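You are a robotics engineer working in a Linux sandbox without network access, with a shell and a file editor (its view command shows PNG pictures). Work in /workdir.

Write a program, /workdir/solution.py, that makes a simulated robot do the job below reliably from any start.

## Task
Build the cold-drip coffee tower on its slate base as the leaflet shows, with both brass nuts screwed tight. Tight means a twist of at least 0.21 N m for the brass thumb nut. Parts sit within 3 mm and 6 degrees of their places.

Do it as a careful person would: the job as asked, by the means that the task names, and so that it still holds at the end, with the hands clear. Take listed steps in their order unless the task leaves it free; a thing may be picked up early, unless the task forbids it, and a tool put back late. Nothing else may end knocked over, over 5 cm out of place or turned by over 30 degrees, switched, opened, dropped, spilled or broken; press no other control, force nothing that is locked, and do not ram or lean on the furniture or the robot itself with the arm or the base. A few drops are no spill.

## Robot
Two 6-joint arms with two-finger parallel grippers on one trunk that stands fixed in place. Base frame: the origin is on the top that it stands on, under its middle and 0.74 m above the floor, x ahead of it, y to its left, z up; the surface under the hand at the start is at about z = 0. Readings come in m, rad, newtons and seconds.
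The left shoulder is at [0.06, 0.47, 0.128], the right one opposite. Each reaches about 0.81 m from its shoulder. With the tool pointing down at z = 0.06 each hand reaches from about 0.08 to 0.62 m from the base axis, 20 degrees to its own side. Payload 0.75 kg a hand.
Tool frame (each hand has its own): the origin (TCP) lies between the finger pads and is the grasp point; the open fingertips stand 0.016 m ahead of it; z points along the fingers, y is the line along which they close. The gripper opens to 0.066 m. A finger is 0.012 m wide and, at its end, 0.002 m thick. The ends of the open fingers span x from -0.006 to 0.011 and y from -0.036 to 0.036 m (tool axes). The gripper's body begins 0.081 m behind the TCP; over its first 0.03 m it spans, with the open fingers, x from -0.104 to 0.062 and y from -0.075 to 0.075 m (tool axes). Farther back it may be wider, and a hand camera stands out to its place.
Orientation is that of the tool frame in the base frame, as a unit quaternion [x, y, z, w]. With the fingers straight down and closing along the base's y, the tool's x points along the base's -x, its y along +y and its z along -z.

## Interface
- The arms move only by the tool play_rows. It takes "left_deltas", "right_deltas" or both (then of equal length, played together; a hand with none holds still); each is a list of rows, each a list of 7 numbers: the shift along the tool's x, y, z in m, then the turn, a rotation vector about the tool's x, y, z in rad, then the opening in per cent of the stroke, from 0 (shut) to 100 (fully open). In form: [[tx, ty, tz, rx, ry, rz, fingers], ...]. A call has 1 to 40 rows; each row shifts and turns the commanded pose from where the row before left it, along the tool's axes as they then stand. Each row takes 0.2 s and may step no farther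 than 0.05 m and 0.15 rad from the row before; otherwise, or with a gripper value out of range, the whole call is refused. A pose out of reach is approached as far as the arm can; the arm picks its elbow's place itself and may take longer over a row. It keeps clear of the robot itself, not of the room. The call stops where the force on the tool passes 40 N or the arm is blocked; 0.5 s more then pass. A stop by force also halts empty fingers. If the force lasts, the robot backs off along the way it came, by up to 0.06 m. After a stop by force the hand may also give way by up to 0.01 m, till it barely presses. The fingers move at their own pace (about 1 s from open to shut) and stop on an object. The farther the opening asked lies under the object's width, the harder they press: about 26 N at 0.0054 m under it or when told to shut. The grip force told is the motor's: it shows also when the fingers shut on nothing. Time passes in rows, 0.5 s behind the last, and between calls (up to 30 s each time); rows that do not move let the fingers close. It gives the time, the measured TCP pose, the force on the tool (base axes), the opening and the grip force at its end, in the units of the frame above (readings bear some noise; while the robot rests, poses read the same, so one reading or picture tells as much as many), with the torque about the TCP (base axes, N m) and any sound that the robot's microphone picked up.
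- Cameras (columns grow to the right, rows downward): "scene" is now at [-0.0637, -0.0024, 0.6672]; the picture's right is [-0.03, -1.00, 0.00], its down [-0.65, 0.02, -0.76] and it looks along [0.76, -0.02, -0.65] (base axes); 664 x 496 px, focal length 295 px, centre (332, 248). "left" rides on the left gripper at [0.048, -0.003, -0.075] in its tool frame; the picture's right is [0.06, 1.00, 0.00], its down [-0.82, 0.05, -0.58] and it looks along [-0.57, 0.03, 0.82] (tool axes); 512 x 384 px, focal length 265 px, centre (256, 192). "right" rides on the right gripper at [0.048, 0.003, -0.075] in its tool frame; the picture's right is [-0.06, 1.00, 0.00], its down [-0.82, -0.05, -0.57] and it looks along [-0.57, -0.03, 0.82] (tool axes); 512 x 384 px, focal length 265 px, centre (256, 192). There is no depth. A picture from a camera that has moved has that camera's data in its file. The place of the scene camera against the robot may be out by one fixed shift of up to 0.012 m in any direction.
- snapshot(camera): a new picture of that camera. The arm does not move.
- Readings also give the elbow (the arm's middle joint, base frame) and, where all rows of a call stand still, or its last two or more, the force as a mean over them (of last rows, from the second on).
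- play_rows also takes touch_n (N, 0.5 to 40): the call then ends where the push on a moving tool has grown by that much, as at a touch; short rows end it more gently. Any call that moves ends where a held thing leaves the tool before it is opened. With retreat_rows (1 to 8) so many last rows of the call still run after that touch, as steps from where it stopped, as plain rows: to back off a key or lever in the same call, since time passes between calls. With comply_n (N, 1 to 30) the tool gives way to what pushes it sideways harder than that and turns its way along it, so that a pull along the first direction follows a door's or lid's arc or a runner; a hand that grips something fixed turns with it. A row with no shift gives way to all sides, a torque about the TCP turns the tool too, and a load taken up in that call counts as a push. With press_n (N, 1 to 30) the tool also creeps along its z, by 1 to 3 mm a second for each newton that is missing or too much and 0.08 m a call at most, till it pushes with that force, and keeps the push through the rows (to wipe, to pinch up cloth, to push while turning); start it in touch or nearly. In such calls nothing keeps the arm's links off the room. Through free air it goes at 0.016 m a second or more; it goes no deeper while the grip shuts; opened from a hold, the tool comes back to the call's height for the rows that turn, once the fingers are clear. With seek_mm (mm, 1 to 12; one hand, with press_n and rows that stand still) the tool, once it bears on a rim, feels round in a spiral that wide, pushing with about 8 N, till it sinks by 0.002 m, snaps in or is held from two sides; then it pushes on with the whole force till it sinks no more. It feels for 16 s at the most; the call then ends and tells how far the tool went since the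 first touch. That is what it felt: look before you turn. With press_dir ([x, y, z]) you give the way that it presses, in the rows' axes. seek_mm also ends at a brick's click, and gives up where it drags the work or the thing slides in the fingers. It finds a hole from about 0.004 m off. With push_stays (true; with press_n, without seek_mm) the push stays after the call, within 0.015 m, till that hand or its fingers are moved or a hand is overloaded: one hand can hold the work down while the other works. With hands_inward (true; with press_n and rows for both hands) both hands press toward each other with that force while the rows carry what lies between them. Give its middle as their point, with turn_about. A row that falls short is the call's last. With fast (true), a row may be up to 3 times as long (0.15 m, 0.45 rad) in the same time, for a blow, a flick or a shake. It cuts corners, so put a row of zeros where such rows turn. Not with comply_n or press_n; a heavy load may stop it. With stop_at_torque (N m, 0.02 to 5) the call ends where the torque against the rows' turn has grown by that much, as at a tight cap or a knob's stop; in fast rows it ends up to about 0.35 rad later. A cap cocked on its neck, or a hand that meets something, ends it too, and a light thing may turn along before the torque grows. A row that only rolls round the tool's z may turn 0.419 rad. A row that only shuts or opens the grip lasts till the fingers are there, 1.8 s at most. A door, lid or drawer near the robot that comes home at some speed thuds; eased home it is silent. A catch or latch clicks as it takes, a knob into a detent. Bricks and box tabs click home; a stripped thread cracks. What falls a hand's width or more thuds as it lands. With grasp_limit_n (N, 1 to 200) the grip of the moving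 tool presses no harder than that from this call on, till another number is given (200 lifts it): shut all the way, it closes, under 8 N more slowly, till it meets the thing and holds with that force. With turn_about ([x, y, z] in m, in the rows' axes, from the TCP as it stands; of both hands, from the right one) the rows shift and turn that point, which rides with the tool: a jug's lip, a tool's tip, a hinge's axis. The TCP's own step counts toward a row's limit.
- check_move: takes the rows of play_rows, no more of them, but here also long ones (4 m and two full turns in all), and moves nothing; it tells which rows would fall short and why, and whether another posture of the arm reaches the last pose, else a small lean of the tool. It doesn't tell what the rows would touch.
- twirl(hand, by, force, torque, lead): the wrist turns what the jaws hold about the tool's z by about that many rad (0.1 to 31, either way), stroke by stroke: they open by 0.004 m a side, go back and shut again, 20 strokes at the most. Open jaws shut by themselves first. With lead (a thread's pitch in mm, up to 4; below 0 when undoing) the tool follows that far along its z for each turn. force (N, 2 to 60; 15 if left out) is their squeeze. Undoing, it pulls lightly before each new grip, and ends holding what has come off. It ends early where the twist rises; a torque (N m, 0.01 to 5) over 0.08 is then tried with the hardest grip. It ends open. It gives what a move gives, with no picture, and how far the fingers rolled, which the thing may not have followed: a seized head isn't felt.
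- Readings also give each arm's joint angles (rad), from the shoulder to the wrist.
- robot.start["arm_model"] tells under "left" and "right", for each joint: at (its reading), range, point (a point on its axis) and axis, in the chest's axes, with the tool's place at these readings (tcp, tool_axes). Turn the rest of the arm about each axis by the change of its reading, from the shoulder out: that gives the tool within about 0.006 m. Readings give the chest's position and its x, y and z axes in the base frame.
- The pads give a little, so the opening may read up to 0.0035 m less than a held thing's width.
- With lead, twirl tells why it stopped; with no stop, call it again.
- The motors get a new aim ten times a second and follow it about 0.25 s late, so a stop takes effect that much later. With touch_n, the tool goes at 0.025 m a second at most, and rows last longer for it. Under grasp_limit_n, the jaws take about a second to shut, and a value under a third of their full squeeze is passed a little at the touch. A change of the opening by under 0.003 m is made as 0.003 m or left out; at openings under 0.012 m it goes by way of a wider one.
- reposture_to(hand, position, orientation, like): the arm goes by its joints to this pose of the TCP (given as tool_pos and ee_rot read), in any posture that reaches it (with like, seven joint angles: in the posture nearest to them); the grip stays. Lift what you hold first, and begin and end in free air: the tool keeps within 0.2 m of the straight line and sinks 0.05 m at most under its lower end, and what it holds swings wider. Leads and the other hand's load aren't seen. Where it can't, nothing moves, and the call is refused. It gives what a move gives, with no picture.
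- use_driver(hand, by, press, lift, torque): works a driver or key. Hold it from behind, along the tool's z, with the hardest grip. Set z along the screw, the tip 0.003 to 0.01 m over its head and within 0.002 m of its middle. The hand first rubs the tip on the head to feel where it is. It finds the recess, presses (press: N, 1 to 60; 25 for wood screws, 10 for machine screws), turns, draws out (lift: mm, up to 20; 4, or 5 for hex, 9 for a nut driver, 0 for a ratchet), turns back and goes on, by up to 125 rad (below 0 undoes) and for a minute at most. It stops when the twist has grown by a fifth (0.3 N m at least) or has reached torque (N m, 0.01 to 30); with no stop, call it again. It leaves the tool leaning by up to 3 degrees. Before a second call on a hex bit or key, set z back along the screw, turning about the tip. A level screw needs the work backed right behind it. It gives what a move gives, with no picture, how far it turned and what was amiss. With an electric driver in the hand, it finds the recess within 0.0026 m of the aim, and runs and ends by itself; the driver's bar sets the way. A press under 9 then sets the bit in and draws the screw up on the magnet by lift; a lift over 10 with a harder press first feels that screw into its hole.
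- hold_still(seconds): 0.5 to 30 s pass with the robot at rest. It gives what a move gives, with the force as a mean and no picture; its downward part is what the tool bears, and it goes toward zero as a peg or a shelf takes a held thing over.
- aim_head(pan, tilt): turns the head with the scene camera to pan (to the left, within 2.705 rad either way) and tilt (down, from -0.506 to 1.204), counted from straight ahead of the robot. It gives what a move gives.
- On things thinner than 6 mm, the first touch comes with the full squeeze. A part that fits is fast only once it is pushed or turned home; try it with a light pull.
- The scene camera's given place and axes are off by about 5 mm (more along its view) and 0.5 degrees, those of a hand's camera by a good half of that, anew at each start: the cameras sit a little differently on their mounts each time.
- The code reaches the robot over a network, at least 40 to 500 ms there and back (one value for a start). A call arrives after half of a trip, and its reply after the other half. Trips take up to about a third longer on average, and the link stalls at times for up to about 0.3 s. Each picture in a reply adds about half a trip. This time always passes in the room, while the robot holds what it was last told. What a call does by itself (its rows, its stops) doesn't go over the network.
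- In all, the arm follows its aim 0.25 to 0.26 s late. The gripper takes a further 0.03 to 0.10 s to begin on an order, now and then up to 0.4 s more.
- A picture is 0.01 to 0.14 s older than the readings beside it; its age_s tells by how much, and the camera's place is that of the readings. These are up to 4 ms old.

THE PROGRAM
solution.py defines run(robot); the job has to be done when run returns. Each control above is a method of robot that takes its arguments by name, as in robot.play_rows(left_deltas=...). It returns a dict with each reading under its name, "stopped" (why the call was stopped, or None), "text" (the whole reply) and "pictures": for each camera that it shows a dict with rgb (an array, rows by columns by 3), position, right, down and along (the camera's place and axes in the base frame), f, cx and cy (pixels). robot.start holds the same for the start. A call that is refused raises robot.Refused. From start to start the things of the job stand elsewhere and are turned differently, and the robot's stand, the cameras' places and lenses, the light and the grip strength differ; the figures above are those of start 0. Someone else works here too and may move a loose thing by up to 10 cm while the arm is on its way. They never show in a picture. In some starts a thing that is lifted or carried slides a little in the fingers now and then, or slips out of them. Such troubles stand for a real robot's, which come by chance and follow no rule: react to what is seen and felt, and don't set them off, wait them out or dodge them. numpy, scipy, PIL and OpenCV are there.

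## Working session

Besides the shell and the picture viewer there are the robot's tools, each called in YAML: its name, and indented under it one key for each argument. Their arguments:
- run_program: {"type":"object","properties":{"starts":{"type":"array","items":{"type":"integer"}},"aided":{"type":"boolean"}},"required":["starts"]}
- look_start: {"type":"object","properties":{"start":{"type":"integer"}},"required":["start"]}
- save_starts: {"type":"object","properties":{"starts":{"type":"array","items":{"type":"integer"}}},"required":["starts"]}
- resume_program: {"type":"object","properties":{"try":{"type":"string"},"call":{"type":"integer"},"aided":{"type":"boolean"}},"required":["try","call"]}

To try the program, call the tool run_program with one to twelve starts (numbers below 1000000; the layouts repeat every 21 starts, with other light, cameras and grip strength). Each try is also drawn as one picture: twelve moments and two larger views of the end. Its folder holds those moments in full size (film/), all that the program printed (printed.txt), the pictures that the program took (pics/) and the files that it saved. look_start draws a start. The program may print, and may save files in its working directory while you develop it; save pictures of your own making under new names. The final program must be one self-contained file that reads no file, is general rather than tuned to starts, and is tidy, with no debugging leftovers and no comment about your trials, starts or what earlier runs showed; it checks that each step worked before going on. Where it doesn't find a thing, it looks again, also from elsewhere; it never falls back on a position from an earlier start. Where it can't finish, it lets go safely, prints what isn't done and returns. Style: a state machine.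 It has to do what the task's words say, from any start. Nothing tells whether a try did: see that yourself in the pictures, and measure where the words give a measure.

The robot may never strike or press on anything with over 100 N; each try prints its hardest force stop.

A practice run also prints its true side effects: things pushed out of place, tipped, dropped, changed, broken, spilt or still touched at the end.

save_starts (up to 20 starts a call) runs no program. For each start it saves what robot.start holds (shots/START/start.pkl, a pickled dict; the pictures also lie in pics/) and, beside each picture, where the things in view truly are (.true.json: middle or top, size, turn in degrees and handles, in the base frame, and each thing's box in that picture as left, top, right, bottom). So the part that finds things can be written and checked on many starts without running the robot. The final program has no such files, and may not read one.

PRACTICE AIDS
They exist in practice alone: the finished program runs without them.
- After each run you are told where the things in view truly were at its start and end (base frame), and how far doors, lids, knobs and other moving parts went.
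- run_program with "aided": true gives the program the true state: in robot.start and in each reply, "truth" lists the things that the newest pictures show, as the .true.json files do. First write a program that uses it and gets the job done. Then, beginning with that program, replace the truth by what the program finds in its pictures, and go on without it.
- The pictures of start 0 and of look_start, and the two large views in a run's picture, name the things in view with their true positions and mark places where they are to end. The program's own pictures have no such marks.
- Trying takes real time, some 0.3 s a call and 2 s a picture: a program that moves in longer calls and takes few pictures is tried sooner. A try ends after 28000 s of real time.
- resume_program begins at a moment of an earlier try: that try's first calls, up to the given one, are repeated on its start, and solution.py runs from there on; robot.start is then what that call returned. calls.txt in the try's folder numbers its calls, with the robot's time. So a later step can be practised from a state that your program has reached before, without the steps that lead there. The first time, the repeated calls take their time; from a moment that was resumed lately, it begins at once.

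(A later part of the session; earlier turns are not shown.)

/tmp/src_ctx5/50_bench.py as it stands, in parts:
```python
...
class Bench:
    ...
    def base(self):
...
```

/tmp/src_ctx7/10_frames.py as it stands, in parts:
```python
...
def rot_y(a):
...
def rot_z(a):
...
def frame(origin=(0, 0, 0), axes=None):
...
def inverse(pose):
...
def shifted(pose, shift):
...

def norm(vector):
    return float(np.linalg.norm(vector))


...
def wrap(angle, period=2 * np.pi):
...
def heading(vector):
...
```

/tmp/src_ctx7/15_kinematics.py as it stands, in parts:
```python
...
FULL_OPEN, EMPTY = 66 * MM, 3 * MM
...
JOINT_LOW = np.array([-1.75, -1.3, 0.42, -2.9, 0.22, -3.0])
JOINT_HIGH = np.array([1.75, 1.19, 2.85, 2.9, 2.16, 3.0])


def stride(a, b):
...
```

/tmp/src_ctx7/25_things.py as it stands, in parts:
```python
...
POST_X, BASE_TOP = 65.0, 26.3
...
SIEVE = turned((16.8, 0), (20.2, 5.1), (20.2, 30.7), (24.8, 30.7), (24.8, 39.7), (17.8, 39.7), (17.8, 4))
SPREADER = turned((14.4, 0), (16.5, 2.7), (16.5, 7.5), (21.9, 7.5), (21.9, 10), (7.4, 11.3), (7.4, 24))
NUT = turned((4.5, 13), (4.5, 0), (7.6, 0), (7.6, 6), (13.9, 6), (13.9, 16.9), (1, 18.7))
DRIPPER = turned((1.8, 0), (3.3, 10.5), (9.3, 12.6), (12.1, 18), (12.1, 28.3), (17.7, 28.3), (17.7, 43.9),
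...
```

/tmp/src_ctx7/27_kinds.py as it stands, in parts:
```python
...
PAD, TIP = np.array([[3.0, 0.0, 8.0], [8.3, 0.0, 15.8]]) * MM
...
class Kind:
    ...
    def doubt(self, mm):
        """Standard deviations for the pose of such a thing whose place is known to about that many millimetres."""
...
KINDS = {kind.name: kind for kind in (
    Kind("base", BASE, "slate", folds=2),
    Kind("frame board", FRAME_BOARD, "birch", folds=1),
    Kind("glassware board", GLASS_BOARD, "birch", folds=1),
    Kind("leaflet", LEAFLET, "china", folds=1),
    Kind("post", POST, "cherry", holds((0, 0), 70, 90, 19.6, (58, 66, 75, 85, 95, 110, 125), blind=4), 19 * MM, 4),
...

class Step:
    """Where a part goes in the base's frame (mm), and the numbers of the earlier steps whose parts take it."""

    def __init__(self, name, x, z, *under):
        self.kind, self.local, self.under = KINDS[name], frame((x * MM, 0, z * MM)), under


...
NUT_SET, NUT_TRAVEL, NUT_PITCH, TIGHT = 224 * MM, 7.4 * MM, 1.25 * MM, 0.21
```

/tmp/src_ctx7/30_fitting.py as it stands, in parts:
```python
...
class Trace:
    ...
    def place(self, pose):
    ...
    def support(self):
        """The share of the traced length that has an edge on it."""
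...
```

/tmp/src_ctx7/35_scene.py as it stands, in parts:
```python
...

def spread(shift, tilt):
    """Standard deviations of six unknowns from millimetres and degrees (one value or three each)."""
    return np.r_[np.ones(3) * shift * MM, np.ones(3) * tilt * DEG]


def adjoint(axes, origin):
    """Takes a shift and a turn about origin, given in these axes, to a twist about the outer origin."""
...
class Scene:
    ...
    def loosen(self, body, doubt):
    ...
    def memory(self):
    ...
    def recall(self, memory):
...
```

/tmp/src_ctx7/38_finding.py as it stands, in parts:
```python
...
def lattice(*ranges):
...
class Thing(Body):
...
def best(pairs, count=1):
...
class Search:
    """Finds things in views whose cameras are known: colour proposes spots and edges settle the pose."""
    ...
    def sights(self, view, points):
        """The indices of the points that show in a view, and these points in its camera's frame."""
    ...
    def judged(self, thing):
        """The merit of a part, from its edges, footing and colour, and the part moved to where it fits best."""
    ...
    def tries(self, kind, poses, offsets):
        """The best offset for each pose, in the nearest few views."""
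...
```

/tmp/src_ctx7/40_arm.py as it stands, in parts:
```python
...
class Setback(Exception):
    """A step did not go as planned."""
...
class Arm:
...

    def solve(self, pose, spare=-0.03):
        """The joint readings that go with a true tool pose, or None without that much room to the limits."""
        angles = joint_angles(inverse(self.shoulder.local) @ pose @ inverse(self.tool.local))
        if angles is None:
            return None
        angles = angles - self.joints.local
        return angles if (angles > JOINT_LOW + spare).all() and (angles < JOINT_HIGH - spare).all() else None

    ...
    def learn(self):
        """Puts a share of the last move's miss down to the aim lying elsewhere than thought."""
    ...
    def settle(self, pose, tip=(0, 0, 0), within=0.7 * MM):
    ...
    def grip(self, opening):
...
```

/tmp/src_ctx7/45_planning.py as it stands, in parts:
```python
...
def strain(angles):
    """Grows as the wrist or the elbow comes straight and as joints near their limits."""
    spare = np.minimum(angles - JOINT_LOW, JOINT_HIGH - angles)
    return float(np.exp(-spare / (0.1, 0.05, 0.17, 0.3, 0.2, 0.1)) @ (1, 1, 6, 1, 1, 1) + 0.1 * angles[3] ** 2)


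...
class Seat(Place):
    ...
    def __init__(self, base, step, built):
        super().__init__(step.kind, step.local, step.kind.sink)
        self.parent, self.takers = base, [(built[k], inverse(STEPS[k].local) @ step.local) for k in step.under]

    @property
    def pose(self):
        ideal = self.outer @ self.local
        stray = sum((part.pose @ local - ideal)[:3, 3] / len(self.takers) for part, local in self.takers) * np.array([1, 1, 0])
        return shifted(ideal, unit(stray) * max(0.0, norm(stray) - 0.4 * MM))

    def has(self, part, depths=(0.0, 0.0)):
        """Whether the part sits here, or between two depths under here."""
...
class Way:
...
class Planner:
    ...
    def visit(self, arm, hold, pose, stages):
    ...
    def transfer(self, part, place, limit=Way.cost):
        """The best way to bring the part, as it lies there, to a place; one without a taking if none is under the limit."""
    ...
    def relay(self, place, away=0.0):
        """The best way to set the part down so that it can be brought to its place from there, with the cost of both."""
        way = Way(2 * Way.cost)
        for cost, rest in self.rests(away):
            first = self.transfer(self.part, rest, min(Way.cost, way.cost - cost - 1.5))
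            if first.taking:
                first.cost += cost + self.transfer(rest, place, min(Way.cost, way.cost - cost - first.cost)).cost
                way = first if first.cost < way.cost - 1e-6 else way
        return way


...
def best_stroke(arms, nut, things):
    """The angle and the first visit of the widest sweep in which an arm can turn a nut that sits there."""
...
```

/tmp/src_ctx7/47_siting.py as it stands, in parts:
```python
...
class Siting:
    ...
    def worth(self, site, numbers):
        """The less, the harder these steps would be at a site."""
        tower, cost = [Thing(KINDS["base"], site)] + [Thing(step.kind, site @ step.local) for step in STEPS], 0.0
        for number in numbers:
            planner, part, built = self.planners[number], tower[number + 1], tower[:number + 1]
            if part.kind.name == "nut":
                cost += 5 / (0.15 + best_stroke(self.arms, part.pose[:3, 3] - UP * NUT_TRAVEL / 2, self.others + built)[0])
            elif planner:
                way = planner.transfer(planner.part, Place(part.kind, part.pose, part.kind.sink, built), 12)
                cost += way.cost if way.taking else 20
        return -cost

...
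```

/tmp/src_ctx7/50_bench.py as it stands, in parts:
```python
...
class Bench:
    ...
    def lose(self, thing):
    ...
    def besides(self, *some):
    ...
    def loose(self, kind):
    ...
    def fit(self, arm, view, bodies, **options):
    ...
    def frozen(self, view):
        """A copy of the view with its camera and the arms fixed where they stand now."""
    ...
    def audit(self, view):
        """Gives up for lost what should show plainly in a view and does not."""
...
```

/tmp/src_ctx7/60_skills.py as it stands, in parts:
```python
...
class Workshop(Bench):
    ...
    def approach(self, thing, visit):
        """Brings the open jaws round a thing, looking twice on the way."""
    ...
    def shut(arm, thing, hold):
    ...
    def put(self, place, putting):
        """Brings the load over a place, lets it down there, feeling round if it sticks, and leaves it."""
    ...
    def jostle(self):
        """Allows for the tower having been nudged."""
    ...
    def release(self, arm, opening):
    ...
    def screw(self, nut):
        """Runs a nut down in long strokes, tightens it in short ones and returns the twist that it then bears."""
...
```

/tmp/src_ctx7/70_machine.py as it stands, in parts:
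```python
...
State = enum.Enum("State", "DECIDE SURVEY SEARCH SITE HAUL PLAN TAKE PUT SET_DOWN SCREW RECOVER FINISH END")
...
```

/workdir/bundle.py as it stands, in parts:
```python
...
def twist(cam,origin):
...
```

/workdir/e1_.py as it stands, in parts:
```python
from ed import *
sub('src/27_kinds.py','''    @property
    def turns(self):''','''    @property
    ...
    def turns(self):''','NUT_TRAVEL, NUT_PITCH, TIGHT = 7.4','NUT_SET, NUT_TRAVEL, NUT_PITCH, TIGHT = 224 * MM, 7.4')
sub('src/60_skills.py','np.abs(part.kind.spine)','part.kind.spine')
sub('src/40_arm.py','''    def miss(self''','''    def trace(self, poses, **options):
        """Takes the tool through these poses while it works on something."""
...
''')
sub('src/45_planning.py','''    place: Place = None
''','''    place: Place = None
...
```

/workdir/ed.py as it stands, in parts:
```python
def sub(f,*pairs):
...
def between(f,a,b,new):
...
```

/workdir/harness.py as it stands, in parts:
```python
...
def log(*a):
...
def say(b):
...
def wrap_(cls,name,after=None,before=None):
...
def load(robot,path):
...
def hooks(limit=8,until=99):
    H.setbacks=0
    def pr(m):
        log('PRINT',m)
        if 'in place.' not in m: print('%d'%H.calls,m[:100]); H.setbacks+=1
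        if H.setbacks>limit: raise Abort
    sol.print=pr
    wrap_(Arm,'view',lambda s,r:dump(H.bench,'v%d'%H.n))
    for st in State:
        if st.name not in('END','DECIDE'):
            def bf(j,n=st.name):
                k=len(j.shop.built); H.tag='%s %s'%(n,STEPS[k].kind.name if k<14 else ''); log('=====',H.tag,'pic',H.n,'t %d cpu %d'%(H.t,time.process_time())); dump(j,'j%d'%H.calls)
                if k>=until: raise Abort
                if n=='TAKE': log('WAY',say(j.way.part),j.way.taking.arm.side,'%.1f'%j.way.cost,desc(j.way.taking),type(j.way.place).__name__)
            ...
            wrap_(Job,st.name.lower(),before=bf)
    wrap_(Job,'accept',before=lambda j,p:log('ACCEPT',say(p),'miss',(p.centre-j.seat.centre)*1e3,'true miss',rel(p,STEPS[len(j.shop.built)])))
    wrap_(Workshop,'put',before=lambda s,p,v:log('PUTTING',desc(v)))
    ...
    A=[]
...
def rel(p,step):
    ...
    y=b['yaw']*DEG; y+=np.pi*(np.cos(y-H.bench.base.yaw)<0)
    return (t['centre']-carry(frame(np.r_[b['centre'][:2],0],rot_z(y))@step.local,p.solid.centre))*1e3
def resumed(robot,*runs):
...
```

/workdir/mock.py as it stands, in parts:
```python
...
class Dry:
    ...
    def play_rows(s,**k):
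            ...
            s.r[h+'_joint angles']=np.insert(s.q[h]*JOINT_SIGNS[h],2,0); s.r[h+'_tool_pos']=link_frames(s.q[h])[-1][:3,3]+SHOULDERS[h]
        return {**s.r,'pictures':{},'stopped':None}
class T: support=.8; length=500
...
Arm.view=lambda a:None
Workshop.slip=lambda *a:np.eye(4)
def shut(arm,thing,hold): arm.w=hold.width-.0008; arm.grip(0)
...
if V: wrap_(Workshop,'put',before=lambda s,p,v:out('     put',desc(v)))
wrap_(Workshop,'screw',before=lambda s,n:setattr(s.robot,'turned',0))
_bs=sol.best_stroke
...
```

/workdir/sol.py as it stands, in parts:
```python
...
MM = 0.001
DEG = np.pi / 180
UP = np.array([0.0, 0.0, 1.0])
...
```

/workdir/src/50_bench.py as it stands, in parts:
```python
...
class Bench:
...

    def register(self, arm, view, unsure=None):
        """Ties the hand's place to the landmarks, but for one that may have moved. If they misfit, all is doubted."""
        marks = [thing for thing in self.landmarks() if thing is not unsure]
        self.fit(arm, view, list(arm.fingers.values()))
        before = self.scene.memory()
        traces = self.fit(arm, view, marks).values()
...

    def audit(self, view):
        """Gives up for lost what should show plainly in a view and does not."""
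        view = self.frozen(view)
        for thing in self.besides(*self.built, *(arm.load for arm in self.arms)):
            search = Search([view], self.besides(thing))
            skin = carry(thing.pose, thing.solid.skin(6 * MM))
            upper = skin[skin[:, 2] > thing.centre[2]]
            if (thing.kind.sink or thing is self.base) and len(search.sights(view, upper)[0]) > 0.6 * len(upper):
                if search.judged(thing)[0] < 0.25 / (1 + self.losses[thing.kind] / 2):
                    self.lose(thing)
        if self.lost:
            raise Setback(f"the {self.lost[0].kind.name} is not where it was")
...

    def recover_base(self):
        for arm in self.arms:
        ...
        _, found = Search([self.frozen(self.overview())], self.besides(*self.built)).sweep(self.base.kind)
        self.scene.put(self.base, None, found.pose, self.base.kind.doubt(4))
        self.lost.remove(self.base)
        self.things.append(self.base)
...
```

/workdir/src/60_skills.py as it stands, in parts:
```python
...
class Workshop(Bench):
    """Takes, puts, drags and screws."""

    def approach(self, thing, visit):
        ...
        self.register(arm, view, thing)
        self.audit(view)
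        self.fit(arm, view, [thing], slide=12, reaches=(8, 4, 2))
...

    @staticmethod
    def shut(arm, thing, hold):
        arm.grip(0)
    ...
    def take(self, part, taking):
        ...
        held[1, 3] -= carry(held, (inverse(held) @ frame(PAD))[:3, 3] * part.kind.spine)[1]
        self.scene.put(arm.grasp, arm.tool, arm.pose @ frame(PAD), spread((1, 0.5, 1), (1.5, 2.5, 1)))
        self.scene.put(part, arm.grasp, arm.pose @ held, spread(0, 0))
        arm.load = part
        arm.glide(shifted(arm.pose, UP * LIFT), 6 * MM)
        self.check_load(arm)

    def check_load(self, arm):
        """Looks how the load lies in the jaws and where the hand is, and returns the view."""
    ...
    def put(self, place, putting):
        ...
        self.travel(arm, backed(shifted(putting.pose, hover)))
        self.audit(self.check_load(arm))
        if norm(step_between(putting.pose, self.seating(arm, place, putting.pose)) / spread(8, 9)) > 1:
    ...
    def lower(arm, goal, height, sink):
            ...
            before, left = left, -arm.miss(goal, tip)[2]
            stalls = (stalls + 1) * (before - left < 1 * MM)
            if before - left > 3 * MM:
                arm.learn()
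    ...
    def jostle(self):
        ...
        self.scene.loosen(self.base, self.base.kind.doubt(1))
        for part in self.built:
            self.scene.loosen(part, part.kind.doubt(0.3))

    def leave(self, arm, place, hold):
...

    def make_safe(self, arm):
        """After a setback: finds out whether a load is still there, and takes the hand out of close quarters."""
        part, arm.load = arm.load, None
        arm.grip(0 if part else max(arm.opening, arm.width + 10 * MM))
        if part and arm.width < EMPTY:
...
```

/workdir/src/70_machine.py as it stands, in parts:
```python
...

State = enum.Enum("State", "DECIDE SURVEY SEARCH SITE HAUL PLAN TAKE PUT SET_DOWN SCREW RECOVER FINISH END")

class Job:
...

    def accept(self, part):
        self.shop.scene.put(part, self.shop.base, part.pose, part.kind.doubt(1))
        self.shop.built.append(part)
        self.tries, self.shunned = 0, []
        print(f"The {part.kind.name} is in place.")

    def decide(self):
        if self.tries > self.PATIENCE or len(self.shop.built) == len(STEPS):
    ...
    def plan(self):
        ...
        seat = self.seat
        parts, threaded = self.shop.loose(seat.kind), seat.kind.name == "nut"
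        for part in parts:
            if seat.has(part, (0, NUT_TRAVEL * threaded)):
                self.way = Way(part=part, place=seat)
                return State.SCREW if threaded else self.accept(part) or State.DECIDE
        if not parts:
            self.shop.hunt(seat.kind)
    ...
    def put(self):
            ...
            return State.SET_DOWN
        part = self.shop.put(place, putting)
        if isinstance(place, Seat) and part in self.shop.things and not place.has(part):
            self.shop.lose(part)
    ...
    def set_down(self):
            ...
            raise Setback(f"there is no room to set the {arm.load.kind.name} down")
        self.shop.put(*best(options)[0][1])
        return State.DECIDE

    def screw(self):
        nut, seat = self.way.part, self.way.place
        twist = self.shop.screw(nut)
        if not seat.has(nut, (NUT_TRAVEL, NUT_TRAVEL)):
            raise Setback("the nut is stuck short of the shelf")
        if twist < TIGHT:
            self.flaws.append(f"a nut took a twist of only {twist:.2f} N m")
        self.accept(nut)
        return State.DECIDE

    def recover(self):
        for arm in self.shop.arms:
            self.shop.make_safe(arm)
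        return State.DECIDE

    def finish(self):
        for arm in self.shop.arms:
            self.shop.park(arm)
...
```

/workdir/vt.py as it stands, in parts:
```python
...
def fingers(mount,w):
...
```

```bash
cd /workdir && export OMP_NUM_THREADS=1; cat nuty.py; python3 nuty.py 27 4 446 1445 2>&1 | cut -c1-6000 | tail -60
```

```text
# python3 nuty.py RUN START FROM [TO]: strokes and true yaw of the highest nuts
import pickle,sys,numpy as np,os
d='runs/%03d_start%s/'%(int(sys.argv[1]),sys.argv[2]); st,rec=pickle.load(open(d+'rec.pkl','rb')); n0=min(int(f[1:-4]) for f in os.listdir(d+'st') if f[0]=='j')
for i,(n,k,r) in enumerate(rec,n0+1):
    if i<int(sys.argv[3]) or len(sys.argv)>4 and i>int(sys.argv[4]): continue
    if n=='snapshot':
        T=r['truth']; T=T['things'] if isinstance(T,dict) else T
        print('\n',i,[(t['yaw'],t['foot_top_z'][0]) for t in T if 'nut' in t['name'] and t['centre'][2]>.2],[(t['centre'][:2],t['yaw']) for t in T if 'base' in t['name']],end=' ')
    elif 'stop_at_torque' in k:
        s='left' if 'left_deltas' in k else 'right'
        print('%s%.2f'%('!'+r['stopped'].split()[3]+':' if r['stopped'] else '',r[s+'_wrist_torque'][2]),end=' ')

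 446 [(135.0, 0.224)] [([0.551, -0.031], -118.0)] 
 448 [(135.0, 0.224)] [([0.551, -0.031], -118.0)] 0.14 0.17 0.20 
 471 [(64.0, 0.224)] [([0.551, -0.031], -118.0)] 0.17 0.08 0.13 0.01 
 493 [(-30.0, 0.223)] [([0.551, -0.031], -118.0)] 0.16 0.11 0.15 0.17 
 517 [(-126.0, 0.223)] [([0.551, -0.031], -118.0)] 0.07 0.18 0.13 0.18 
 541 [(139.0, 0.223)] [([0.551, -0.031], -118.0)] 0.17 0.19 0.17 0.17 
 563 [(45.0, 0.222)] [([0.551, -0.031], -118.0)] 0.18 0.13 0.15 0.18 
 586 [(-48.0, 0.222)] [([0.551, -0.031], -118.0)] 0.18 0.14 0.17 0.14 
 610 [(-144.0, 0.222)] [([0.551, -0.031], -118.0)] 0.20 0.14 0.18 0.21 
 631 [(122.0, 0.221)] [([0.551, -0.031], -118.0)] 0.15 !12:-0.01 0.18 0.16 -0.05 
 656 [(11.0, 0.221)] [([0.551, -0.031], -118.0)] 0.18 0.15 0.17 !12:0.05 
 676 [(-84.0, 0.221)] [([0.551, -0.031], -118.0)] 0.15 
 684 [(-100.0, 0.221)] [([0.551, -0.031], -118.0)] 0.11 0.20 0.12 0.17 
 707 [(167.0, 0.22)] [([0.551, -0.031], -118.0)] 0.05 0.13 0.18 0.15 
 727 [(72.0, 0.22)] [([0.551, -0.031], -118.0)] 0.15 0.15 0.17 0.20 
 755 [(-22.0, 0.22)] [([0.551, -0.031], -118.0)] 0.17 0.15 0.16 0.14 
 776 [(-117.0, 0.219)] [([0.551, -0.031], -118.0)] 0.17 0.18 0.16 0.16 
 798 [(149.0, 0.219)] [([0.551, -0.031], -118.0)] 0.17 0.15 0.11 0.16 
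 820 [(55.0, 0.219)] [([0.551, -0.031], -118.0)] 0.17 0.17 0.11 0.16 
 842 [(-41.0, 0.218)] [([0.551, -0.031], -118.0)] 0.15 0.17 0.17 0.14 
 864 [(-136.0, 0.218)] [([0.551, -0.031], -118.0)] 0.12 0.07 0.15 0.16 
 885 [(130.0, 0.218)] [([0.551, -0.031], -118.0)] 0.16 0.15 0.04 0.13 
 907 [(36.0, 0.217)] [([0.551, -0.031], -118.0)] 0.17 0.15 0.13 0.15 
 932 [(-60.0, 0.217)] [([0.551, -0.031], -118.0)] 0.16 0.18 0.20 0.08 
 956 [(-155.0, 0.217)] [([0.551, -0.031], -118.0)] 0.14 0.17 0.28 0.41 0.39 0.14 !3:0.02 
 994 [(124.0, 0.216)] [([0.551, -0.031], -118.0)] 0.36 
 1003 [(124.0, 0.216)] [([0.551, -0.031], -118.0)] !4:0.35 
 1010 [(123.0, 0.216)] [([0.551, -0.031], -118.0)] 0.30 
 1018 [(123.0, 0.216)] [([0.551, -0.031], -118.0)] 0.29 
 1023 [(122.0, 0.216)] [([0.551, -0.031], -118.0)] 0.28 
 1029 [(121.0, 0.216)] [([0.551, -0.031], -118.0)] !4:0.10 
 1035 [(121.0, 0.216)] [([0.551, -0.031], -118.0)] 0.21 
 1044 [(121.0, 0.216)] [([0.551, -0.031], -118.0)] !3:-0.01 0.28 0.23 !3:-0.03 0.28 0.26 !10:0.06 0.28 0.17 !3:-0.02 0.49 0.24 !4:-0.05 
 1122 [(114.0, 0.216)] [([0.551, -0.031], -118.0)] 0.50 
 1130 [(113.0, 0.216)] [([0.551, -0.031], -118.0)] !17:-0.04 
 1138 [(112.0, 0.216)] [([0.551, -0.031], -118.0)] 0.13 
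 1145 [(112.0, 0.216)] [([0.551, -0.031], -118.0)] !3:-0.03 0.13 !3:0.03 0.15 !3:0.03 0.17 !3:-0.04 
 1191 [(112.0, 0.216)] [([0.551, -0.031], -118.0)] 0.13 
 1198 [(111.0, 0.216)] [([0.551, -0.031], -118.0)] !3:-0.04 0.23 !3:0.00 0.17 !3:0.06 0.36 0.19 !3:0.00 
 1247 [(110.0, 0.216)] [([0.551, -0.031], -118.0)] 0.11 
 1256 [(110.0, 0.216)] [([0.551, -0.031], -118.0)] !3:-0.04 0.38 0.26 !3:-0.01 0.36 0.14 !3:-0.04 0.32 0.29 0.36 !17:0.09 0.39 0.41 0.40 0.50 0.49 
 1345 [(104.0, 0.216)] [([0.551, -0.031], -118.0)] 
 1347 [(104.0, 0.216)] [([0.551, -0.031], -118.0)] !3:-0.07 0.14 !3:-0.12 0.35 !5:0.10 !4:0.15 !6:0.26 0.14 !3:-0.05 
 1412 [(102.0, 0.216)] [([0.551, -0.031], -118.0)] !6:0.27 
 1418 [(101.0, 0.216)] [([0.551, -0.031], -118.0)] !5:0.15 
 1426 [(101.0, 0.216)] [([0.551, -0.031], -118.0)] !6:0.31 
 1432 [(101.0, 0.216)] [([0.551, -0.031], -118.0)] !5:0.19 
 1438 [(101.0, 0.216)] [([0.551, -0.031], -118.0)] !6:0.29 
 1445 [(101.0, 0.216)] [([0.551, -0.031], -118.0)] 
```

```bash
cd /workdir && python3 -c "
import pickle
s=pickle.load(open('shots/0/start.pkl','rb'))
m=s['arm_model']['right']
print(m.keys() if isinstance(m,dict) else type(m))
for k,j in (m.items() if isinstance(m,dict) else enumerate(m)): print(k, [(x['at'],x['range']) for x in j] if k=='joints' else '')
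"; cat aid.py
```

```text
dict_keys(['at', 'range', 'point', 'axis', 'slides', 'tcp', 'tool_axes'])
at 
range 
point 
axis 
slides 
tcp 
tool_axes 
# truth -> Things (development only)
from sol import *
import json,pickle
def kind_name(n):
    for k in ('stopper','carafe','funnel','beaker','sieve','spreader','nut','dripper','globe','post','leaflet','base','frame board','glassware board'):
        if k in n: return k
    if 'shelf' in n: return n.split()[0]+' shelf'
def true_pose(t):
    k=kind_name(t['name']); c=np.array(t['centre']); R=rot_z(t['yaw']*DEG)
    if k in ('base','leaflet') or 'board' in k: return frame(c*[1,1,0],R)
    if 'shelf' in k: return frame(c-[0,0,.005],R)
    if k=='post':
        if t['tilt']>45: R=R@rot_x(-np.pi/2)
        return frame(c-R[:,2]*.092,R)
    return frame(c-KINDS[k].solid.centre)
def shot_truth(s):
    T={}
    for c in ('scene','left','right'):
        for t in json.load(open(f'/workdir/shots/{s}/pics/000_{c}.true.json'))['things']: T[t['name'],tuple(t['centre'])]=t
    return list(T.values())
def true_things(T): return [Thing(KINDS[kind_name(t['name'])],true_pose(t)) for t in T if 'yaw' in t and kind_name(t['name'])]
class Fake:
    def __init__(s,st): s.start=st
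def desc(v):
    R=v.pose[:3,:3]; q=v.arm.solve(v.pose)
    return '%4.1f b%4d l%3d r%d q3 %.2f q4 %5.2f q5 %.2f'%(v.cost,heading(R[:,2])/DEG,np.arccos(-R[2,2])/DEG,(R[2,0]>1e-6)*1,q[2],q[3],q[4])
```

```bash
cd /workdir && python3 -c "
import pickle
s=pickle.load(open('shots/0/start.pkl','rb'))
print(s['arm_model']['right']['range'])"
```

```text
[[-3.05433, 3.05433], [-1.81514, 1.22173], [0.0, 0.0], [0.03491, 3.10669], [-3.05433, 3.05433], [-1.8326, 2.19911], [-3.05433, 3.05433]]
```

```bash
cd /workdir && cat > e.py <<'E'
from ed import *
sub('src/15_kinematics.py','JOINT_HIGH = np.array([1.75, 1.19, 2.85, 2.9, 2.16, 3.0])\n',
'''JOINT_HIGH = np.array([1.75, 1.19, 2.85, 2.9, 2.16, 3.0])
JOINT_RESERVE = np.array([0.1, 0.03, 0.1, 0.12, 0.035, 0.05])  # how far a move may go beyond what is planned
''')
sub('src/25_things.py','(13.9, 6), (13.9, 16.9)','(14.15, 6), (14.15, 16.9)',
 '(16.5, 7.5), (21.9, 7.5), (21.9, 10)','(16.5, 7.5), (22.1, 7.5), (22.1, 10)')
between('src/27_kinds.py','class Step:',None,'''NUT_TRAVEL, NUT_PITCH, TIGHT = 7.4 * MM, 1.25 * MM, 0.21


class Step:
    """Where a part goes in the base's frame (mm), and the numbers of the earlier steps whose parts take it.

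    A nut is set on higher up, from where it is screwed home.
    """

    def __init__(self, name, x, z, *under):
        self.kind, self.home, self.under = KINDS[name], frame((x * MM, 0, z * MM)), under
        self.thread = NUT_TRAVEL if name == "nut" else 0.0
        self.local = shifted(self.home, UP * self.thread)
        self.play = self.kind.doubt(0.2 if name in ("post", "nut") else 1)


# The leaflet's order.
STEPS = [Step("post", POST_X, 26.2), Step("post", -POST_X, 26.2), Step("carafe", 0, 20.8), Step("funnel", 0, 68.2, 2),
         Step("wide shelf", 0, 126.8, 0, 1), Step("beaker", 0, 105.2, 4), Step("sieve", 0, 121, 5),
         Step("spreader", 0, 153.9, 6), Step("narrow shelf", 0, 206.8, 0, 1), Step("nut", POST_X, 216.6, 0),
         Step("nut", -POST_X, 216.6, 1), Step("dripper", 0, 189, 8), Step("globe", 0, 222, 11), Step("stopper", 0, 283, 12)]


''')
sub('src/40_arm.py','spare=-0.03','spare=-JOINT_RESERVE')
sub('src/45_planning.py','''    spare = np.minimum(angles - JOINT_LOW, JOINT_HIGH - angles)
    return float(np.exp(-spare / (0.1, 0.05, 0.17, 0.3, 0.2, 0.1)) @ (1, 1, 6, 1, 1, 1) + 0.1 * angles[3] ** 2)''',
'''    nearness = np.exp(np.array([JOINT_LOW - angles, angles - JOINT_HIGH]) / (0.1, 0.05, 0.17, 0.3, 0.17, 0.1))
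    return float((nearness * [(1, 1, 6, 1, 2, 1), (1, 1, 6, 1, 1, 1)]).sum() + 0.1 * angles[3] ** 2)''',
'''        self.parent, self.takers = base, [(built[k], inverse(STEPS[k].local) @ step.local) for k in step.under]
''','''        self.parent, self.thread = base, step.thread
        self.takers = [(built[k], inverse(STEPS[k].home) @ step.local) for k in step.under]
''',
'norm(stray) - 0.4 * MM','norm(stray) - 0.8 * MM',
'''                first.cost += cost + self.transfer(rest, place, min(Way.cost, way.cost - cost - first.cost)).cost
                way = first if first.cost < way.cost - 1e-6 else way
''','''                second = self.transfer(rest, place, min(Way.cost, way.cost - cost - first.cost))
                first.cost += cost + second.cost
                way = first if second.taking else way
''')
sub('src/47_siting.py','Thing(step.kind, site @ step.local)','Thing(step.kind, site @ step.home)','part.pose[:3, 3] - UP * NUT_TRAVEL / 2','part.pose[:3, 3] + UP * NUT_TRAVEL / 2')
sub('src/50_bench.py','''    def register(self, arm, view, unsure=None):
''','''    def steady(self):
        """Lets each built part lie anywhere within its play again, whatever earlier pictures made of it."""
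        for part, step in zip(self.built, STEPS):
            self.scene.put(part, self.base, self.base.pose @ step.home, step.play)

    def register(self, arm, view, unsure=None):
''','''        self.fit(arm, view, list(arm.fingers.values()))
        before''','''        self.steady()
        self.fit(arm, view, list(arm.fingers.values()))
        before''',
'''    def audit(self, view):
        """Gives up for lost what should show plainly in a view and does not."""
        view = self.frozen(view)
        for thing in self.besides(*self.built, *(arm.load for arm in self.arms)):
''','''    def audit(self, view, spot):
        """Gives up for lost what should show plainly near a spot and does not."""
        view = self.frozen(view)
        for thing in self.besides(*self.built, *(arm.load for arm in self.arms)):
            if not (thing.kind.sink or thing is self.base) or norm(thing.centre - spot) > thing.solid.radius + 0.11:
                continue
''','''            if (thing.kind.sink or thing is self.base) and len(search.sights(view, upper)[0]) > 0.6 * len(upper):
                if search.judged(thing)[0] < 0.25 / (1 + self.losses[thing.kind] / 2):
                    self.lose(thing)
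''','''            plain = len(search.sights(view, upper)[0]) > 0.6 * len(upper)
            if plain and search.judged(thing)[0] < 0.25 / (1 + self.losses[thing.kind] / 2):
                self.lose(thing)
''',
'''        self.scene.put(self.base, None, found.pose, self.base.kind.doubt(4))
''','''        yaw = self.base.yaw + wrap(found.yaw - self.base.yaw, np.pi)
        self.scene.put(self.base, None, frame(found.pose[:3, 3], rot_z(yaw)), self.base.kind.doubt(4))
''')
f='src/60_skills.py'
sub(f,'self.audit(view)','self.audit(view, thing.centre)','self.audit(self.check_load(arm))','self.audit(self.check_load(arm), place.centre)',
'''        self.scene.put(arm.grasp, arm.tool, arm.pose @ frame(PAD), spread((1, 0.5, 1), (1.5, 2.5, 1)))
        self.scene.put(part, arm.grasp, arm.pose @ held, spread(0, 0))
        arm.load = part
''','''        arm.load = part
        self.lay_in_hand(arm, arm.pose @ held)
''',
'''            stalls = (stalls + 1) * (before - left < 1 * MM)
''','''            stalls = 2 if arm.press > 13 else (stalls + 1) * (before - left < 1 * MM)
''',
'''        for part in self.built:
            self.scene.loosen(part, part.kind.doubt(0.3))
''','',
'arm.grip(0 if part else max(arm.opening, arm.width + 10 * MM))','arm.grip(0 if part or arm.width < EMPTY else max(arm.opening, arm.width + 10 * MM))',
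'"""Takes, puts, drags and screws."""','"""Takes, puts and drags."""')
between(f,'    def check_load','    @staticmethod\n    def hold_of','''    def lay_in_hand(self, arm, pose):
        """Takes the load to lie at about this pose, give or take what the pads allow."""
        self.scene.put(arm.grasp, arm.tool, arm.pose @ frame(PAD), spread((1.2, 0.5, 1.2), (1.5, 3.5, 1)))
        self.scene.put(arm.load, arm.grasp, pose, spread(0, 0))

    def check_load(self, arm):
        """Looks whether the load lies as it was taken or has slipped, and where the hand is. Returns the view."""
        view, part = arm.view(), arm.load
        before, outcomes = self.scene.memory(), []
        for handicap, passes, pose in ((0, 1, arm.pose @ frame(PAD) @ part.local), (0.04, 2, self.slipped(arm, view))):
            self.scene.recall(before)
            for _ in range(passes):
                self.lay_in_hand(arm, pose)
                trace = self.fit(arm, view, [part], reaches=(12, 7, 4, 2))[part]
                pose = part.pose
            outcomes.append((support([trace]) - handicap, self.scene.memory()))
        self.scene.recall(best(outcomes)[0][1])
        self.register(arm, view)
        return view

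    def slipped(self, arm, view):
        """The load's pose after the slide and the pivot between the pads that lay it best on the view's edges."""
        part, slides = arm.load, np.arange(-16, 17, 2) * MM
        poses = [arm.pose @ frame(PAD, rot_y(pivot * DEG)) @ frame(-PAD) @ inverse(arm.pose) @ part.pose
                 for pivot in range(-64, 65, 4)]
        search = Search([self.frozen(view)], self.besides(part))
        return best(search.tries(part.kind, poses, lattice(slides, [0], slides) @ arm.pose[:3, :3].T))[0][1].pose

''')
between(f,'    def screw','    def make_safe','')
open(f,'a').write('''class Spanner:
    """A hand that turns a nut on its post stroke by stroke, leaning round it."""

    def __init__(self, shop, nut, seat):
        self.shop, self.nut, self.seat = shop, nut, seat
        self.span, self.visit = best_stroke(shop.arms, seat.pose[:3, 3] - UP * seat.thread / 2, shop.besides(nut))
        if self.span < 17 * DEG:
            raise Setback("there is no room to turn the nut")
        self.arm, self.strokes = self.visit.arm, 0
        self.offset = frame(UP * seat.thread / 2 - seat.centre) @ self.visit.pose

    def pose_at(self, angle):
        return frame(self.nut.centre, rot_z(-angle)) @ self.offset

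    def follow_thread(self, angle):
        """Takes the nut to sit on its post, as much lower as that turn brings it."""
        depth = np.clip((self.seat.centre - self.nut.centre)[2] + NUT_PITCH * angle / (2 * np.pi), -MM, self.seat.thread)
        self.shop.scene.put(self.nut, self.shop.base, shifted(self.seat.pose, -UP * depth), spread((0.2, 0.2, 0.5), 0))

    def look(self):
        view = self.arm.view()
        self.shop.jostle()
        self.shop.register(self.arm, view)
        self.shop.fit(self.arm, view, [self.nut])

    def swing(self, angle, step, drop=0.0, **options):
        """Swings the hand round the nut to an angle, and tells whether it got there."""
        now = self.span / 2 + wrap(heading(self.offset[:, 1]) - heading(self.arm.pose[:, 1]) - self.span / 2)
        angles = np.linspace(now, angle, int(abs(angle - now) / step) + 2)[1:]
        return self.arm.trace([shifted(self.pose_at(a), -UP * drop) for a in angles], **options)

    def take_hold(self, angle):
        self.arm.grip(self.visit.hold.opening)
        self.swing(angle, 8 * DEG)
        self.arm.learn()
        if self.strokes % 4 == 0:
            self.look()
        self.strokes += 1
        self.arm.settle(self.pose_at(angle), PAD, 1.1 * MM)
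        self.shop.shut(self.arm, self.nut, self.visit.hold)

    def run_down(self):
        """One long stroke, which ends where the nut resists. Tells whether it ran free."""
        self.take_hold(0)
        free = self.swing(self.span, 6 * DEG, 2 * MM, stop_at_torque=0.06)
        self.follow_thread(self.span * free)
        return free

    def tighten(self):
        """One short, slow stroke, till the jaws slip round the nut. Tells whether the nut bore the full twist."""
        self.take_hold(self.span - 16 * DEG)
        bore = not self.swing(self.span, 1 * DEG, stop_at_torque=TIGHT + 0.02)
        if bore:
            self.swing(self.span, 1 * DEG, stop_at_torque=0.35)
        return bore

    def screw_home(self):
        """Runs the nut down, tightens it and tells whether it is tight."""
        self.shop.approach(self.nut, self.visit)
        self.follow_thread(0)
        borne = []
        while len(borne) < (9 if sum(borne) > 2 else 15):
            if self.strokes * self.span > 2 * np.pi * 1.7 * self.seat.thread / NUT_PITCH and not borne:
                raise Setback("the nut turns without getting tight")
            borne = [] if self.run_down() else borne + [self.tighten() for _ in range(3)]
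        self.shop.release(self.arm, self.visit.hold.opening)
        self.look()
        return sum(borne) > 1


''')
f='src/70_machine.py'
sub(f,'''        self.shop.scene.put(part, self.shop.base, part.pose, part.kind.doubt(1))
        self.shop.built.append(part)
''','''        self.shop.built.append(part)
        self.shop.steady()
''',
'''        parts, threaded = self.shop.loose(seat.kind), seat.kind.name == "nut"
        for part in parts:
            if seat.has(part, (0, NUT_TRAVEL * threaded)):
                self.way = Way(part=part, place=seat)
                return State.SCREW if threaded else self.accept(part) or State.DECIDE
''','''        parts = self.shop.loose(seat.kind)
        for part in parts:
            if seat.has(part, (0, seat.thread)):
                self.way = Way(part=part, place=seat)
                return State.SCREW if seat.thread else State.ACCEPT
''',
'PUT SET_DOWN SCREW RECOVER','PUT SET_DOWN SCREW ACCEPT RECOVER',
'''        part = self.shop.put(place, putting)
''','''        self.shunned.append(putting.pose)
        part = self.shop.put(place, putting)
        self.shunned.pop()
''',
'''        self.shop.put(*best(options)[0][1])
''','''        _, (rest, putting) = best(options)[0]
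        self.shunned.append(putting.pose)
        self.shop.put(rest, putting)
''')
between(f,'    def accept','    def decide','')
between(f,'    def screw','    def recover','''    def screw(self):
        nut, seat = self.way.part, self.way.place
        tight = Spanner(self.shop, nut, seat).screw_home()
        if not seat.has(nut, (seat.thread, seat.thread)):
            raise Setback("the nut is stuck short of the shelf")
        if not tight:
            self.flaws.append(f"the jaws slipped on a nut before it bore {TIGHT} N m")
        return State.ACCEPT

    def accept(self):
        self.shop.built.append(self.way.part)
        self.shop.steady()
        self.tries, self.shunned = 0, []
        print(f"The {self.way.part.kind.name} is in place.")
        return State.DECIDE

''')
sub('harness.py',"wrap_(Job,'accept',before=lambda j,p:log('ACCEPT',say(p),'miss',(p.centre-j.seat.centre)*1e3,'true miss',rel(p,STEPS[len(j.shop.built)])))",
"wrap_(Job,'accept',before=lambda j:log('ACCEPT',say(j.way.part),'miss',(j.way.part.centre-j.seat.centre)*1e3,'true miss',rel(j.way.part,STEPS[len(j.shop.built)])))",
"not in('END','DECIDE')","not in('END','DECIDE','ACCEPT')","@step.local,p.solid","@step.home,p.solid")
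sub('mock.py',"wrap_(Workshop,'screw',before=lambda s,n:setattr(s.robot,'turned',0))","wrap_(Spanner,'screw_home',before=lambda s:setattr(s.shop.robot,'turned',0))",
"Workshop.slip=lambda *a:np.eye(4)","Workshop.slipped=lambda s,arm,v:arm.load.pose",
"return {**s.r,'pictures':{},'stopped':None}","return {**s.r,'pictures':{},'stopped':'torque' if s.turned>38 and 'stop_at_torque' in k else None}")
E
python3 e.py && python3 build.py && export OMP_NUM_THREADS=1 && (timeout 560 python3 mock.py "range(0,20,2)" > /tmp/m0.txt 2>&1 & timeout 560 python3 mock.py "range(1,20,2)" > /tmp/m1.txt 2>&1; wait; cat /tmp/m0.txt /tmp/m1.txt)
```

```text
Traceback (most recent call last):
  File "/workdir/mock.py", line 3, in <module>
    import sol
  File "/workdir/sol.py", line 542, in <module>
    STEPS = [Step("post", POST_X, 26.2), Step("post", -POST_X, 26.2), Step("carafe", 0, 20.8), Step("funnel", 0, 68.2, 2),
             ~~~~^^^^^^^^^^^^^^^^^^^^^^
  File "/workdir/sol.py", line 538, in __init__
    self.play = self.kind.doubt(0.2 if name in ("post", "nut") else 1)
                ~~~~~~~~~~~~~~~^^^^^^^^^^^^^^^^^^^^^^^^^^^^^^^^^^^^^^^
  File "/workdir/sol.py", line 501, in doubt
    return spread((mm, mm, mm / 2), mm * (1.2 if self.round else 0.5))
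           ^^^^^^
NameError: name 'spread' is not defined
Traceback (most recent call last):
  File "/workdir/mock.py", line 3, in <module>
    import sol
  File "/workdir/sol.py", line 542, in <module>
    STEPS = [Step("post", POST_X, 26.2), Step("post", -POST_X, 26.2), Step("carafe", 0, 20.8), Step("funnel", 0, 68.2, 2),
             ~~~~^^^^^^^^^^^^^^^^^^^^^^
  File "/workdir/sol.py", line 538, in __init__
    self.play = self.kind.doubt(0.2 if name in ("post", "nut") else 1)
                ~~~~~~~~~~~~~~~^^^^^^^^^^^^^^^^^^^^^^^^^^^^^^^^^^^^^^^
  File "/workdir/sol.py", line 501, in doubt
    return spread((mm, mm, mm / 2), mm * (1.2 if self.round else 0.5))
           ^^^^^^
NameError: name 'spread' is not defined
```

```bash
cd /workdir && cat > e.py <<'E'
from ed import *
t='''def spread(shift, tilt):
    """Standard deviations of six unknowns from millimetres and degrees (one value or three each)."""
    return np.r_[np.ones(3) * shift * MM, np.ones(3) * tilt * DEG]


'''
sub('src/35_scene.py',t,'')
sub('src/10_frames.py','def norm(vector):',t+'def norm(vector):')
E
python3 e.py && python3 build.py && export OMP_NUM_THREADS=1 && (timeout 560 python3 mock.py "range(0,20,2)" > /tmp/m0.txt 2>&1 & timeout 560 python3 mock.py "range(1,20,2)" > /tmp/m1.txt 2>&1; wait; cat /tmp/m0.txt /tmp/m1.txt)
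```

```text
0 pos:r5.1 pos:r5.0 car:l4.6 fun:l6.1 wid:r3.7 bea:l5.1 bea:l3.0 sie:l3.4 spr:l2.9 nar:r3.5 nut:l2.4 (l90) nut:l2.0 (r138) dri:l2.5 glo:l1.7 sto:l2.4 <The tower is built.> base [0.43 0.  ] 9 sim 2492s cpu 26s
2 pos:r5.6 pos:r4.8 car:r6.0 fun:l6.3 wid:r5.8 bea:l5.1 sie:l4.5 spr:l3.2 nar:r3.3 nut:l4.6 (r114) nut:l4.8 (r140) dri:l4.0 glo:l2.3 sto:l4.6 <The tower is built.> base [ 0.41 -0.09] 32 sim 2400s cpu 21s
4 pos:r4.8 pos:r4.4 car:l4.8 fun:l6.1 wid:r2.6 bea:l4.9 sie:l2.5 spr:l2.7 nar:r2.9 nut:l2.6 (l84) nut:l2.4 (r140) dri>REST:l7.1 dri:l3.0 glo:l1.7 sto:l2.8 <The tower is built.> base [ 0.42 -0.01] 20 sim 2569s cpu 43s
6 pos:r7.0 pos:r5.6 car:l4.6 fun:l6.3 wid:r3.1 bea:l3.7 sie:l2.6 spr:l2.5 nar:r4.3 nut:l2.2 (l126) nut:l5.5 (r120) dri:l2.4 glo:l1.8 sto:l3.1 <The tower is built.> base [0.45 0.01] 85 sim 2461s cpu 26s
8 pos:r4.5 pos:r5.0 car:l3.8 fun:l5.2 wid:r4.0 bea:l3.6 sie:l3.0 spr:l2.5 nar:r3.6 nut:l2.6 (r96) nut:l2.1 (r140) dri:l2.8 glo:l1.6 sto:l2.7 <The tower is built.> base [ 0.41 -0.02] 6 sim 2490s cpu 25s
10 pos:r6.0 pos:r5.9 car:l4.2 fun:l7.1 wid:r6.1 bea:l3.5 sie:l2.8 spr:l2.7 nar:r4.9 nut:l2.3 (l108) nut:l6.5 (r108) dri:l5.1 glo:l2.1 sto:l3.4 <The tower is built.> base [0.5 0. ] 76 sim 2510s cpu 23s
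12 pos:r7.7 pos:r7.8 car:l4.6 fun:l5.4 wid:r3.4 bea:l3.4 sie:l2.2 spr:l4.7 nar:r3.4 nut:l3.0 (l140) nut:l4.3 (r114) dri>REST:l7.3 dri:l4.6 glo:l1.6 sto:l2.3 <The tower is built.> base [0.44 0.04] 81 sim 2512s cpu 42s
14 pos:r5.9 pos:r4.6 car:l4.7 fun:l6.1 wid:r3.3 bea:l5.4 bea:l4.0 sie:l3.2 spr:l2.7 nar:r3.3 nut:l2.6 (l72) nut:l2.9 (r140) dri:l7.6 glo:l1.9 sto:l3.0 <The tower is built.> base [ 0.45 -0.03] 26 sim 2720s cpu 28s
16 pos:r7.0 pos:r5.7 car:l4.7 fun:l5.8 wid:r2.9 bea:l4.4 sie:l2.7 spr:l5.1 nar:r3.2 nut>REST:l9.2 nut:l6.3 (l24) nut>REST:l9.1 nut:l4.3 (r108) dri>REST:l6.7 dri:l3.4 glo:l3.5 sto:l5.3 <The tower is built.> base [ 0.53 -0.03] 30 sim 3942s cpu 129s
18 pos:r4.9 pos:r6.1 car:l4.3 fun:l5.1 wid:r4.1 bea:l3.7 sie:l3.5 spr:l3.3 nar:r3.7 nut:l5.6 (r96) nut>REST:l8.5 nut:l2.1 (r140) glo>REST:l2.7 dri:l5.4 glo:l1.8 sto:l4.6 <The tower is built.> base [ 0.44 -0.07] -4 sim 2567s cpu 38s
1 pos:r6.4 pos:r5.3 car:l4.6 fun:r6.8 wid:r5.4 bea:l4.9 sie:l3.2 spr:l2.6 nar:r4.2 nut:l2.2 (l96) nut:l2.6 (r138) dri:l2.5 glo:l1.6 sto:l2.5 <The tower is built.> base [0.43 0.01] 19 sim 2375s cpu 21s
3 pos:r6.0 pos:r7.0 car:l4.7 fun:l5.4 wid:r11.4 <PLAN: there is no way to bring the wide shelf> <PLAN: there is no way to bring the wide shelf> <PLAN: there is no way to bring the wide shelf> <PLAN: there is no way to bring the wide shelf> <PLAN: there is no way to bring the wide shelf> <PLAN: there is no way to bring the wide shelf> <PLAN: there is no way to bring the wide shelf> <PLAN: there is no way to bring the wide shelf> <PLAN: there is no way to bring the wide shelf> <PLAN: there is no way to bring the wide shelf> <PLAN: there is no way to bring the wide shelf> <PLAN: there is no way to bring the wide shelf> <PLAN: there is no way to bring the wide shelf> <PLAN: there is no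 way to bring the wide shelf> <Not done: the wide shelf is not in place; the beaker is not in place; > base [0.44 0.01] 9 sim 379s cpu 39s
5 pos:r4.8 pos:r4.6 car:l4.4 fun:l5.0 wid:r2.7 bea:l4.6 sie:l3.0 spr:l2.4 nar:r3.0 nut:l2.1 (l102) nut:l2.9 (l138) dri:l2.3 glo:l1.6 sto:l2.5 <The tower is built.> base [0.41 0.03] 10 sim 2521s cpu 21s
7 pos:r4.6 pos:r4.8 car:l4.1 fun:r7.1 wid:r3.9 bea:l5.0 sie:l3.3 spr:l3.3 nar:r3.4 nut:l6.0 (r102) nut>REST:l6.9 nut:l2.1 (r140) dri:l3.1 glo:l1.9 sto:l3.4 <The tower is built.> base [ 0.43 -0.04] -4 sim 2532s cpu 34s
9 pos:r4.2 pos:r4.1 car:l4.6 fun:l5.5 wid:r2.9 bea:l4.9 bea:l3.8 sie:l3.4 spr:l3.2 nar:r2.9 nut:l4.6 (r84) nut:l7.7 (r140) dri:l2.5 glo:l1.8 sto:l2.9 <The tower is built.> base [ 0.43 -0.02] 7 sim 2609s cpu 30s
11 pos:r5.2 pos:r4.9 car:l3.9 fun:l5.0 wid:r3.6 bea:l4.3 sie:l3.1 spr:l2.5 nar:r3.6 nut:l2.9 (l96) nut:l4.8 (r140) dri:l2.5 glo:l1.8 sto:l2.4 <The tower is built.> base [ 0.41 -0.  ] 11 sim 2474s cpu 27s
13 pos:r6.7 pos:r5.1 car:l4.5 fun:l5.5 wid:r3.4 bea:l5.4 sie:l3.2 spr:l2.7 nar:r3.7 nut:l3.9 (l78) nut:l5.5 (r120) dri:l2.5 glo:l1.8 sto:l2.8 <The tower is built.> base [0.45 0.  ] 14 sim 2596s cpu 26s
15 pos:r4.8 pos:r6.3 car:l3.8 fun:l5.4 wid:r3.8 bea:l4.0 sie:l3.2 spr:l2.6 nar:r3.8 nut:l2.3 (l90) nut:l2.4 (l126) dri:l2.6 glo:l2.0 sto:l2.9 <The tower is built.> base [0.43 0.01] 10 sim 2491s cpu 27s
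17 pos:r4.4 pos:r3.9 car:l4.1 fun:l5.3 wid:r3.0 bea:l5.0 sie:l2.3 spr:l3.5 nar:r2.8 nut:l3.4 (r78) nut:l6.2 (r132) dri>REST:l7.1 dri:l2.6 glo:l1.8 sto:l3.1 <The tower is built.> base [ 0.45 -0.02] 8 sim 2604s cpu 40s
19 pos:r5.6 pos:r5.5 car:l4.6 fun:l5.3 wid:r6.1 bea:l5.2 sie:l3.5 spr:l2.7 nar:r4.1 nut:l3.6 (r114) nut:l1.9 (r140) dri:l3.0 glo:l2.0 sto:l4.1 <The tower is built.> base [ 0.41 -0.07] -2 sim 2475s cpu 25s
```

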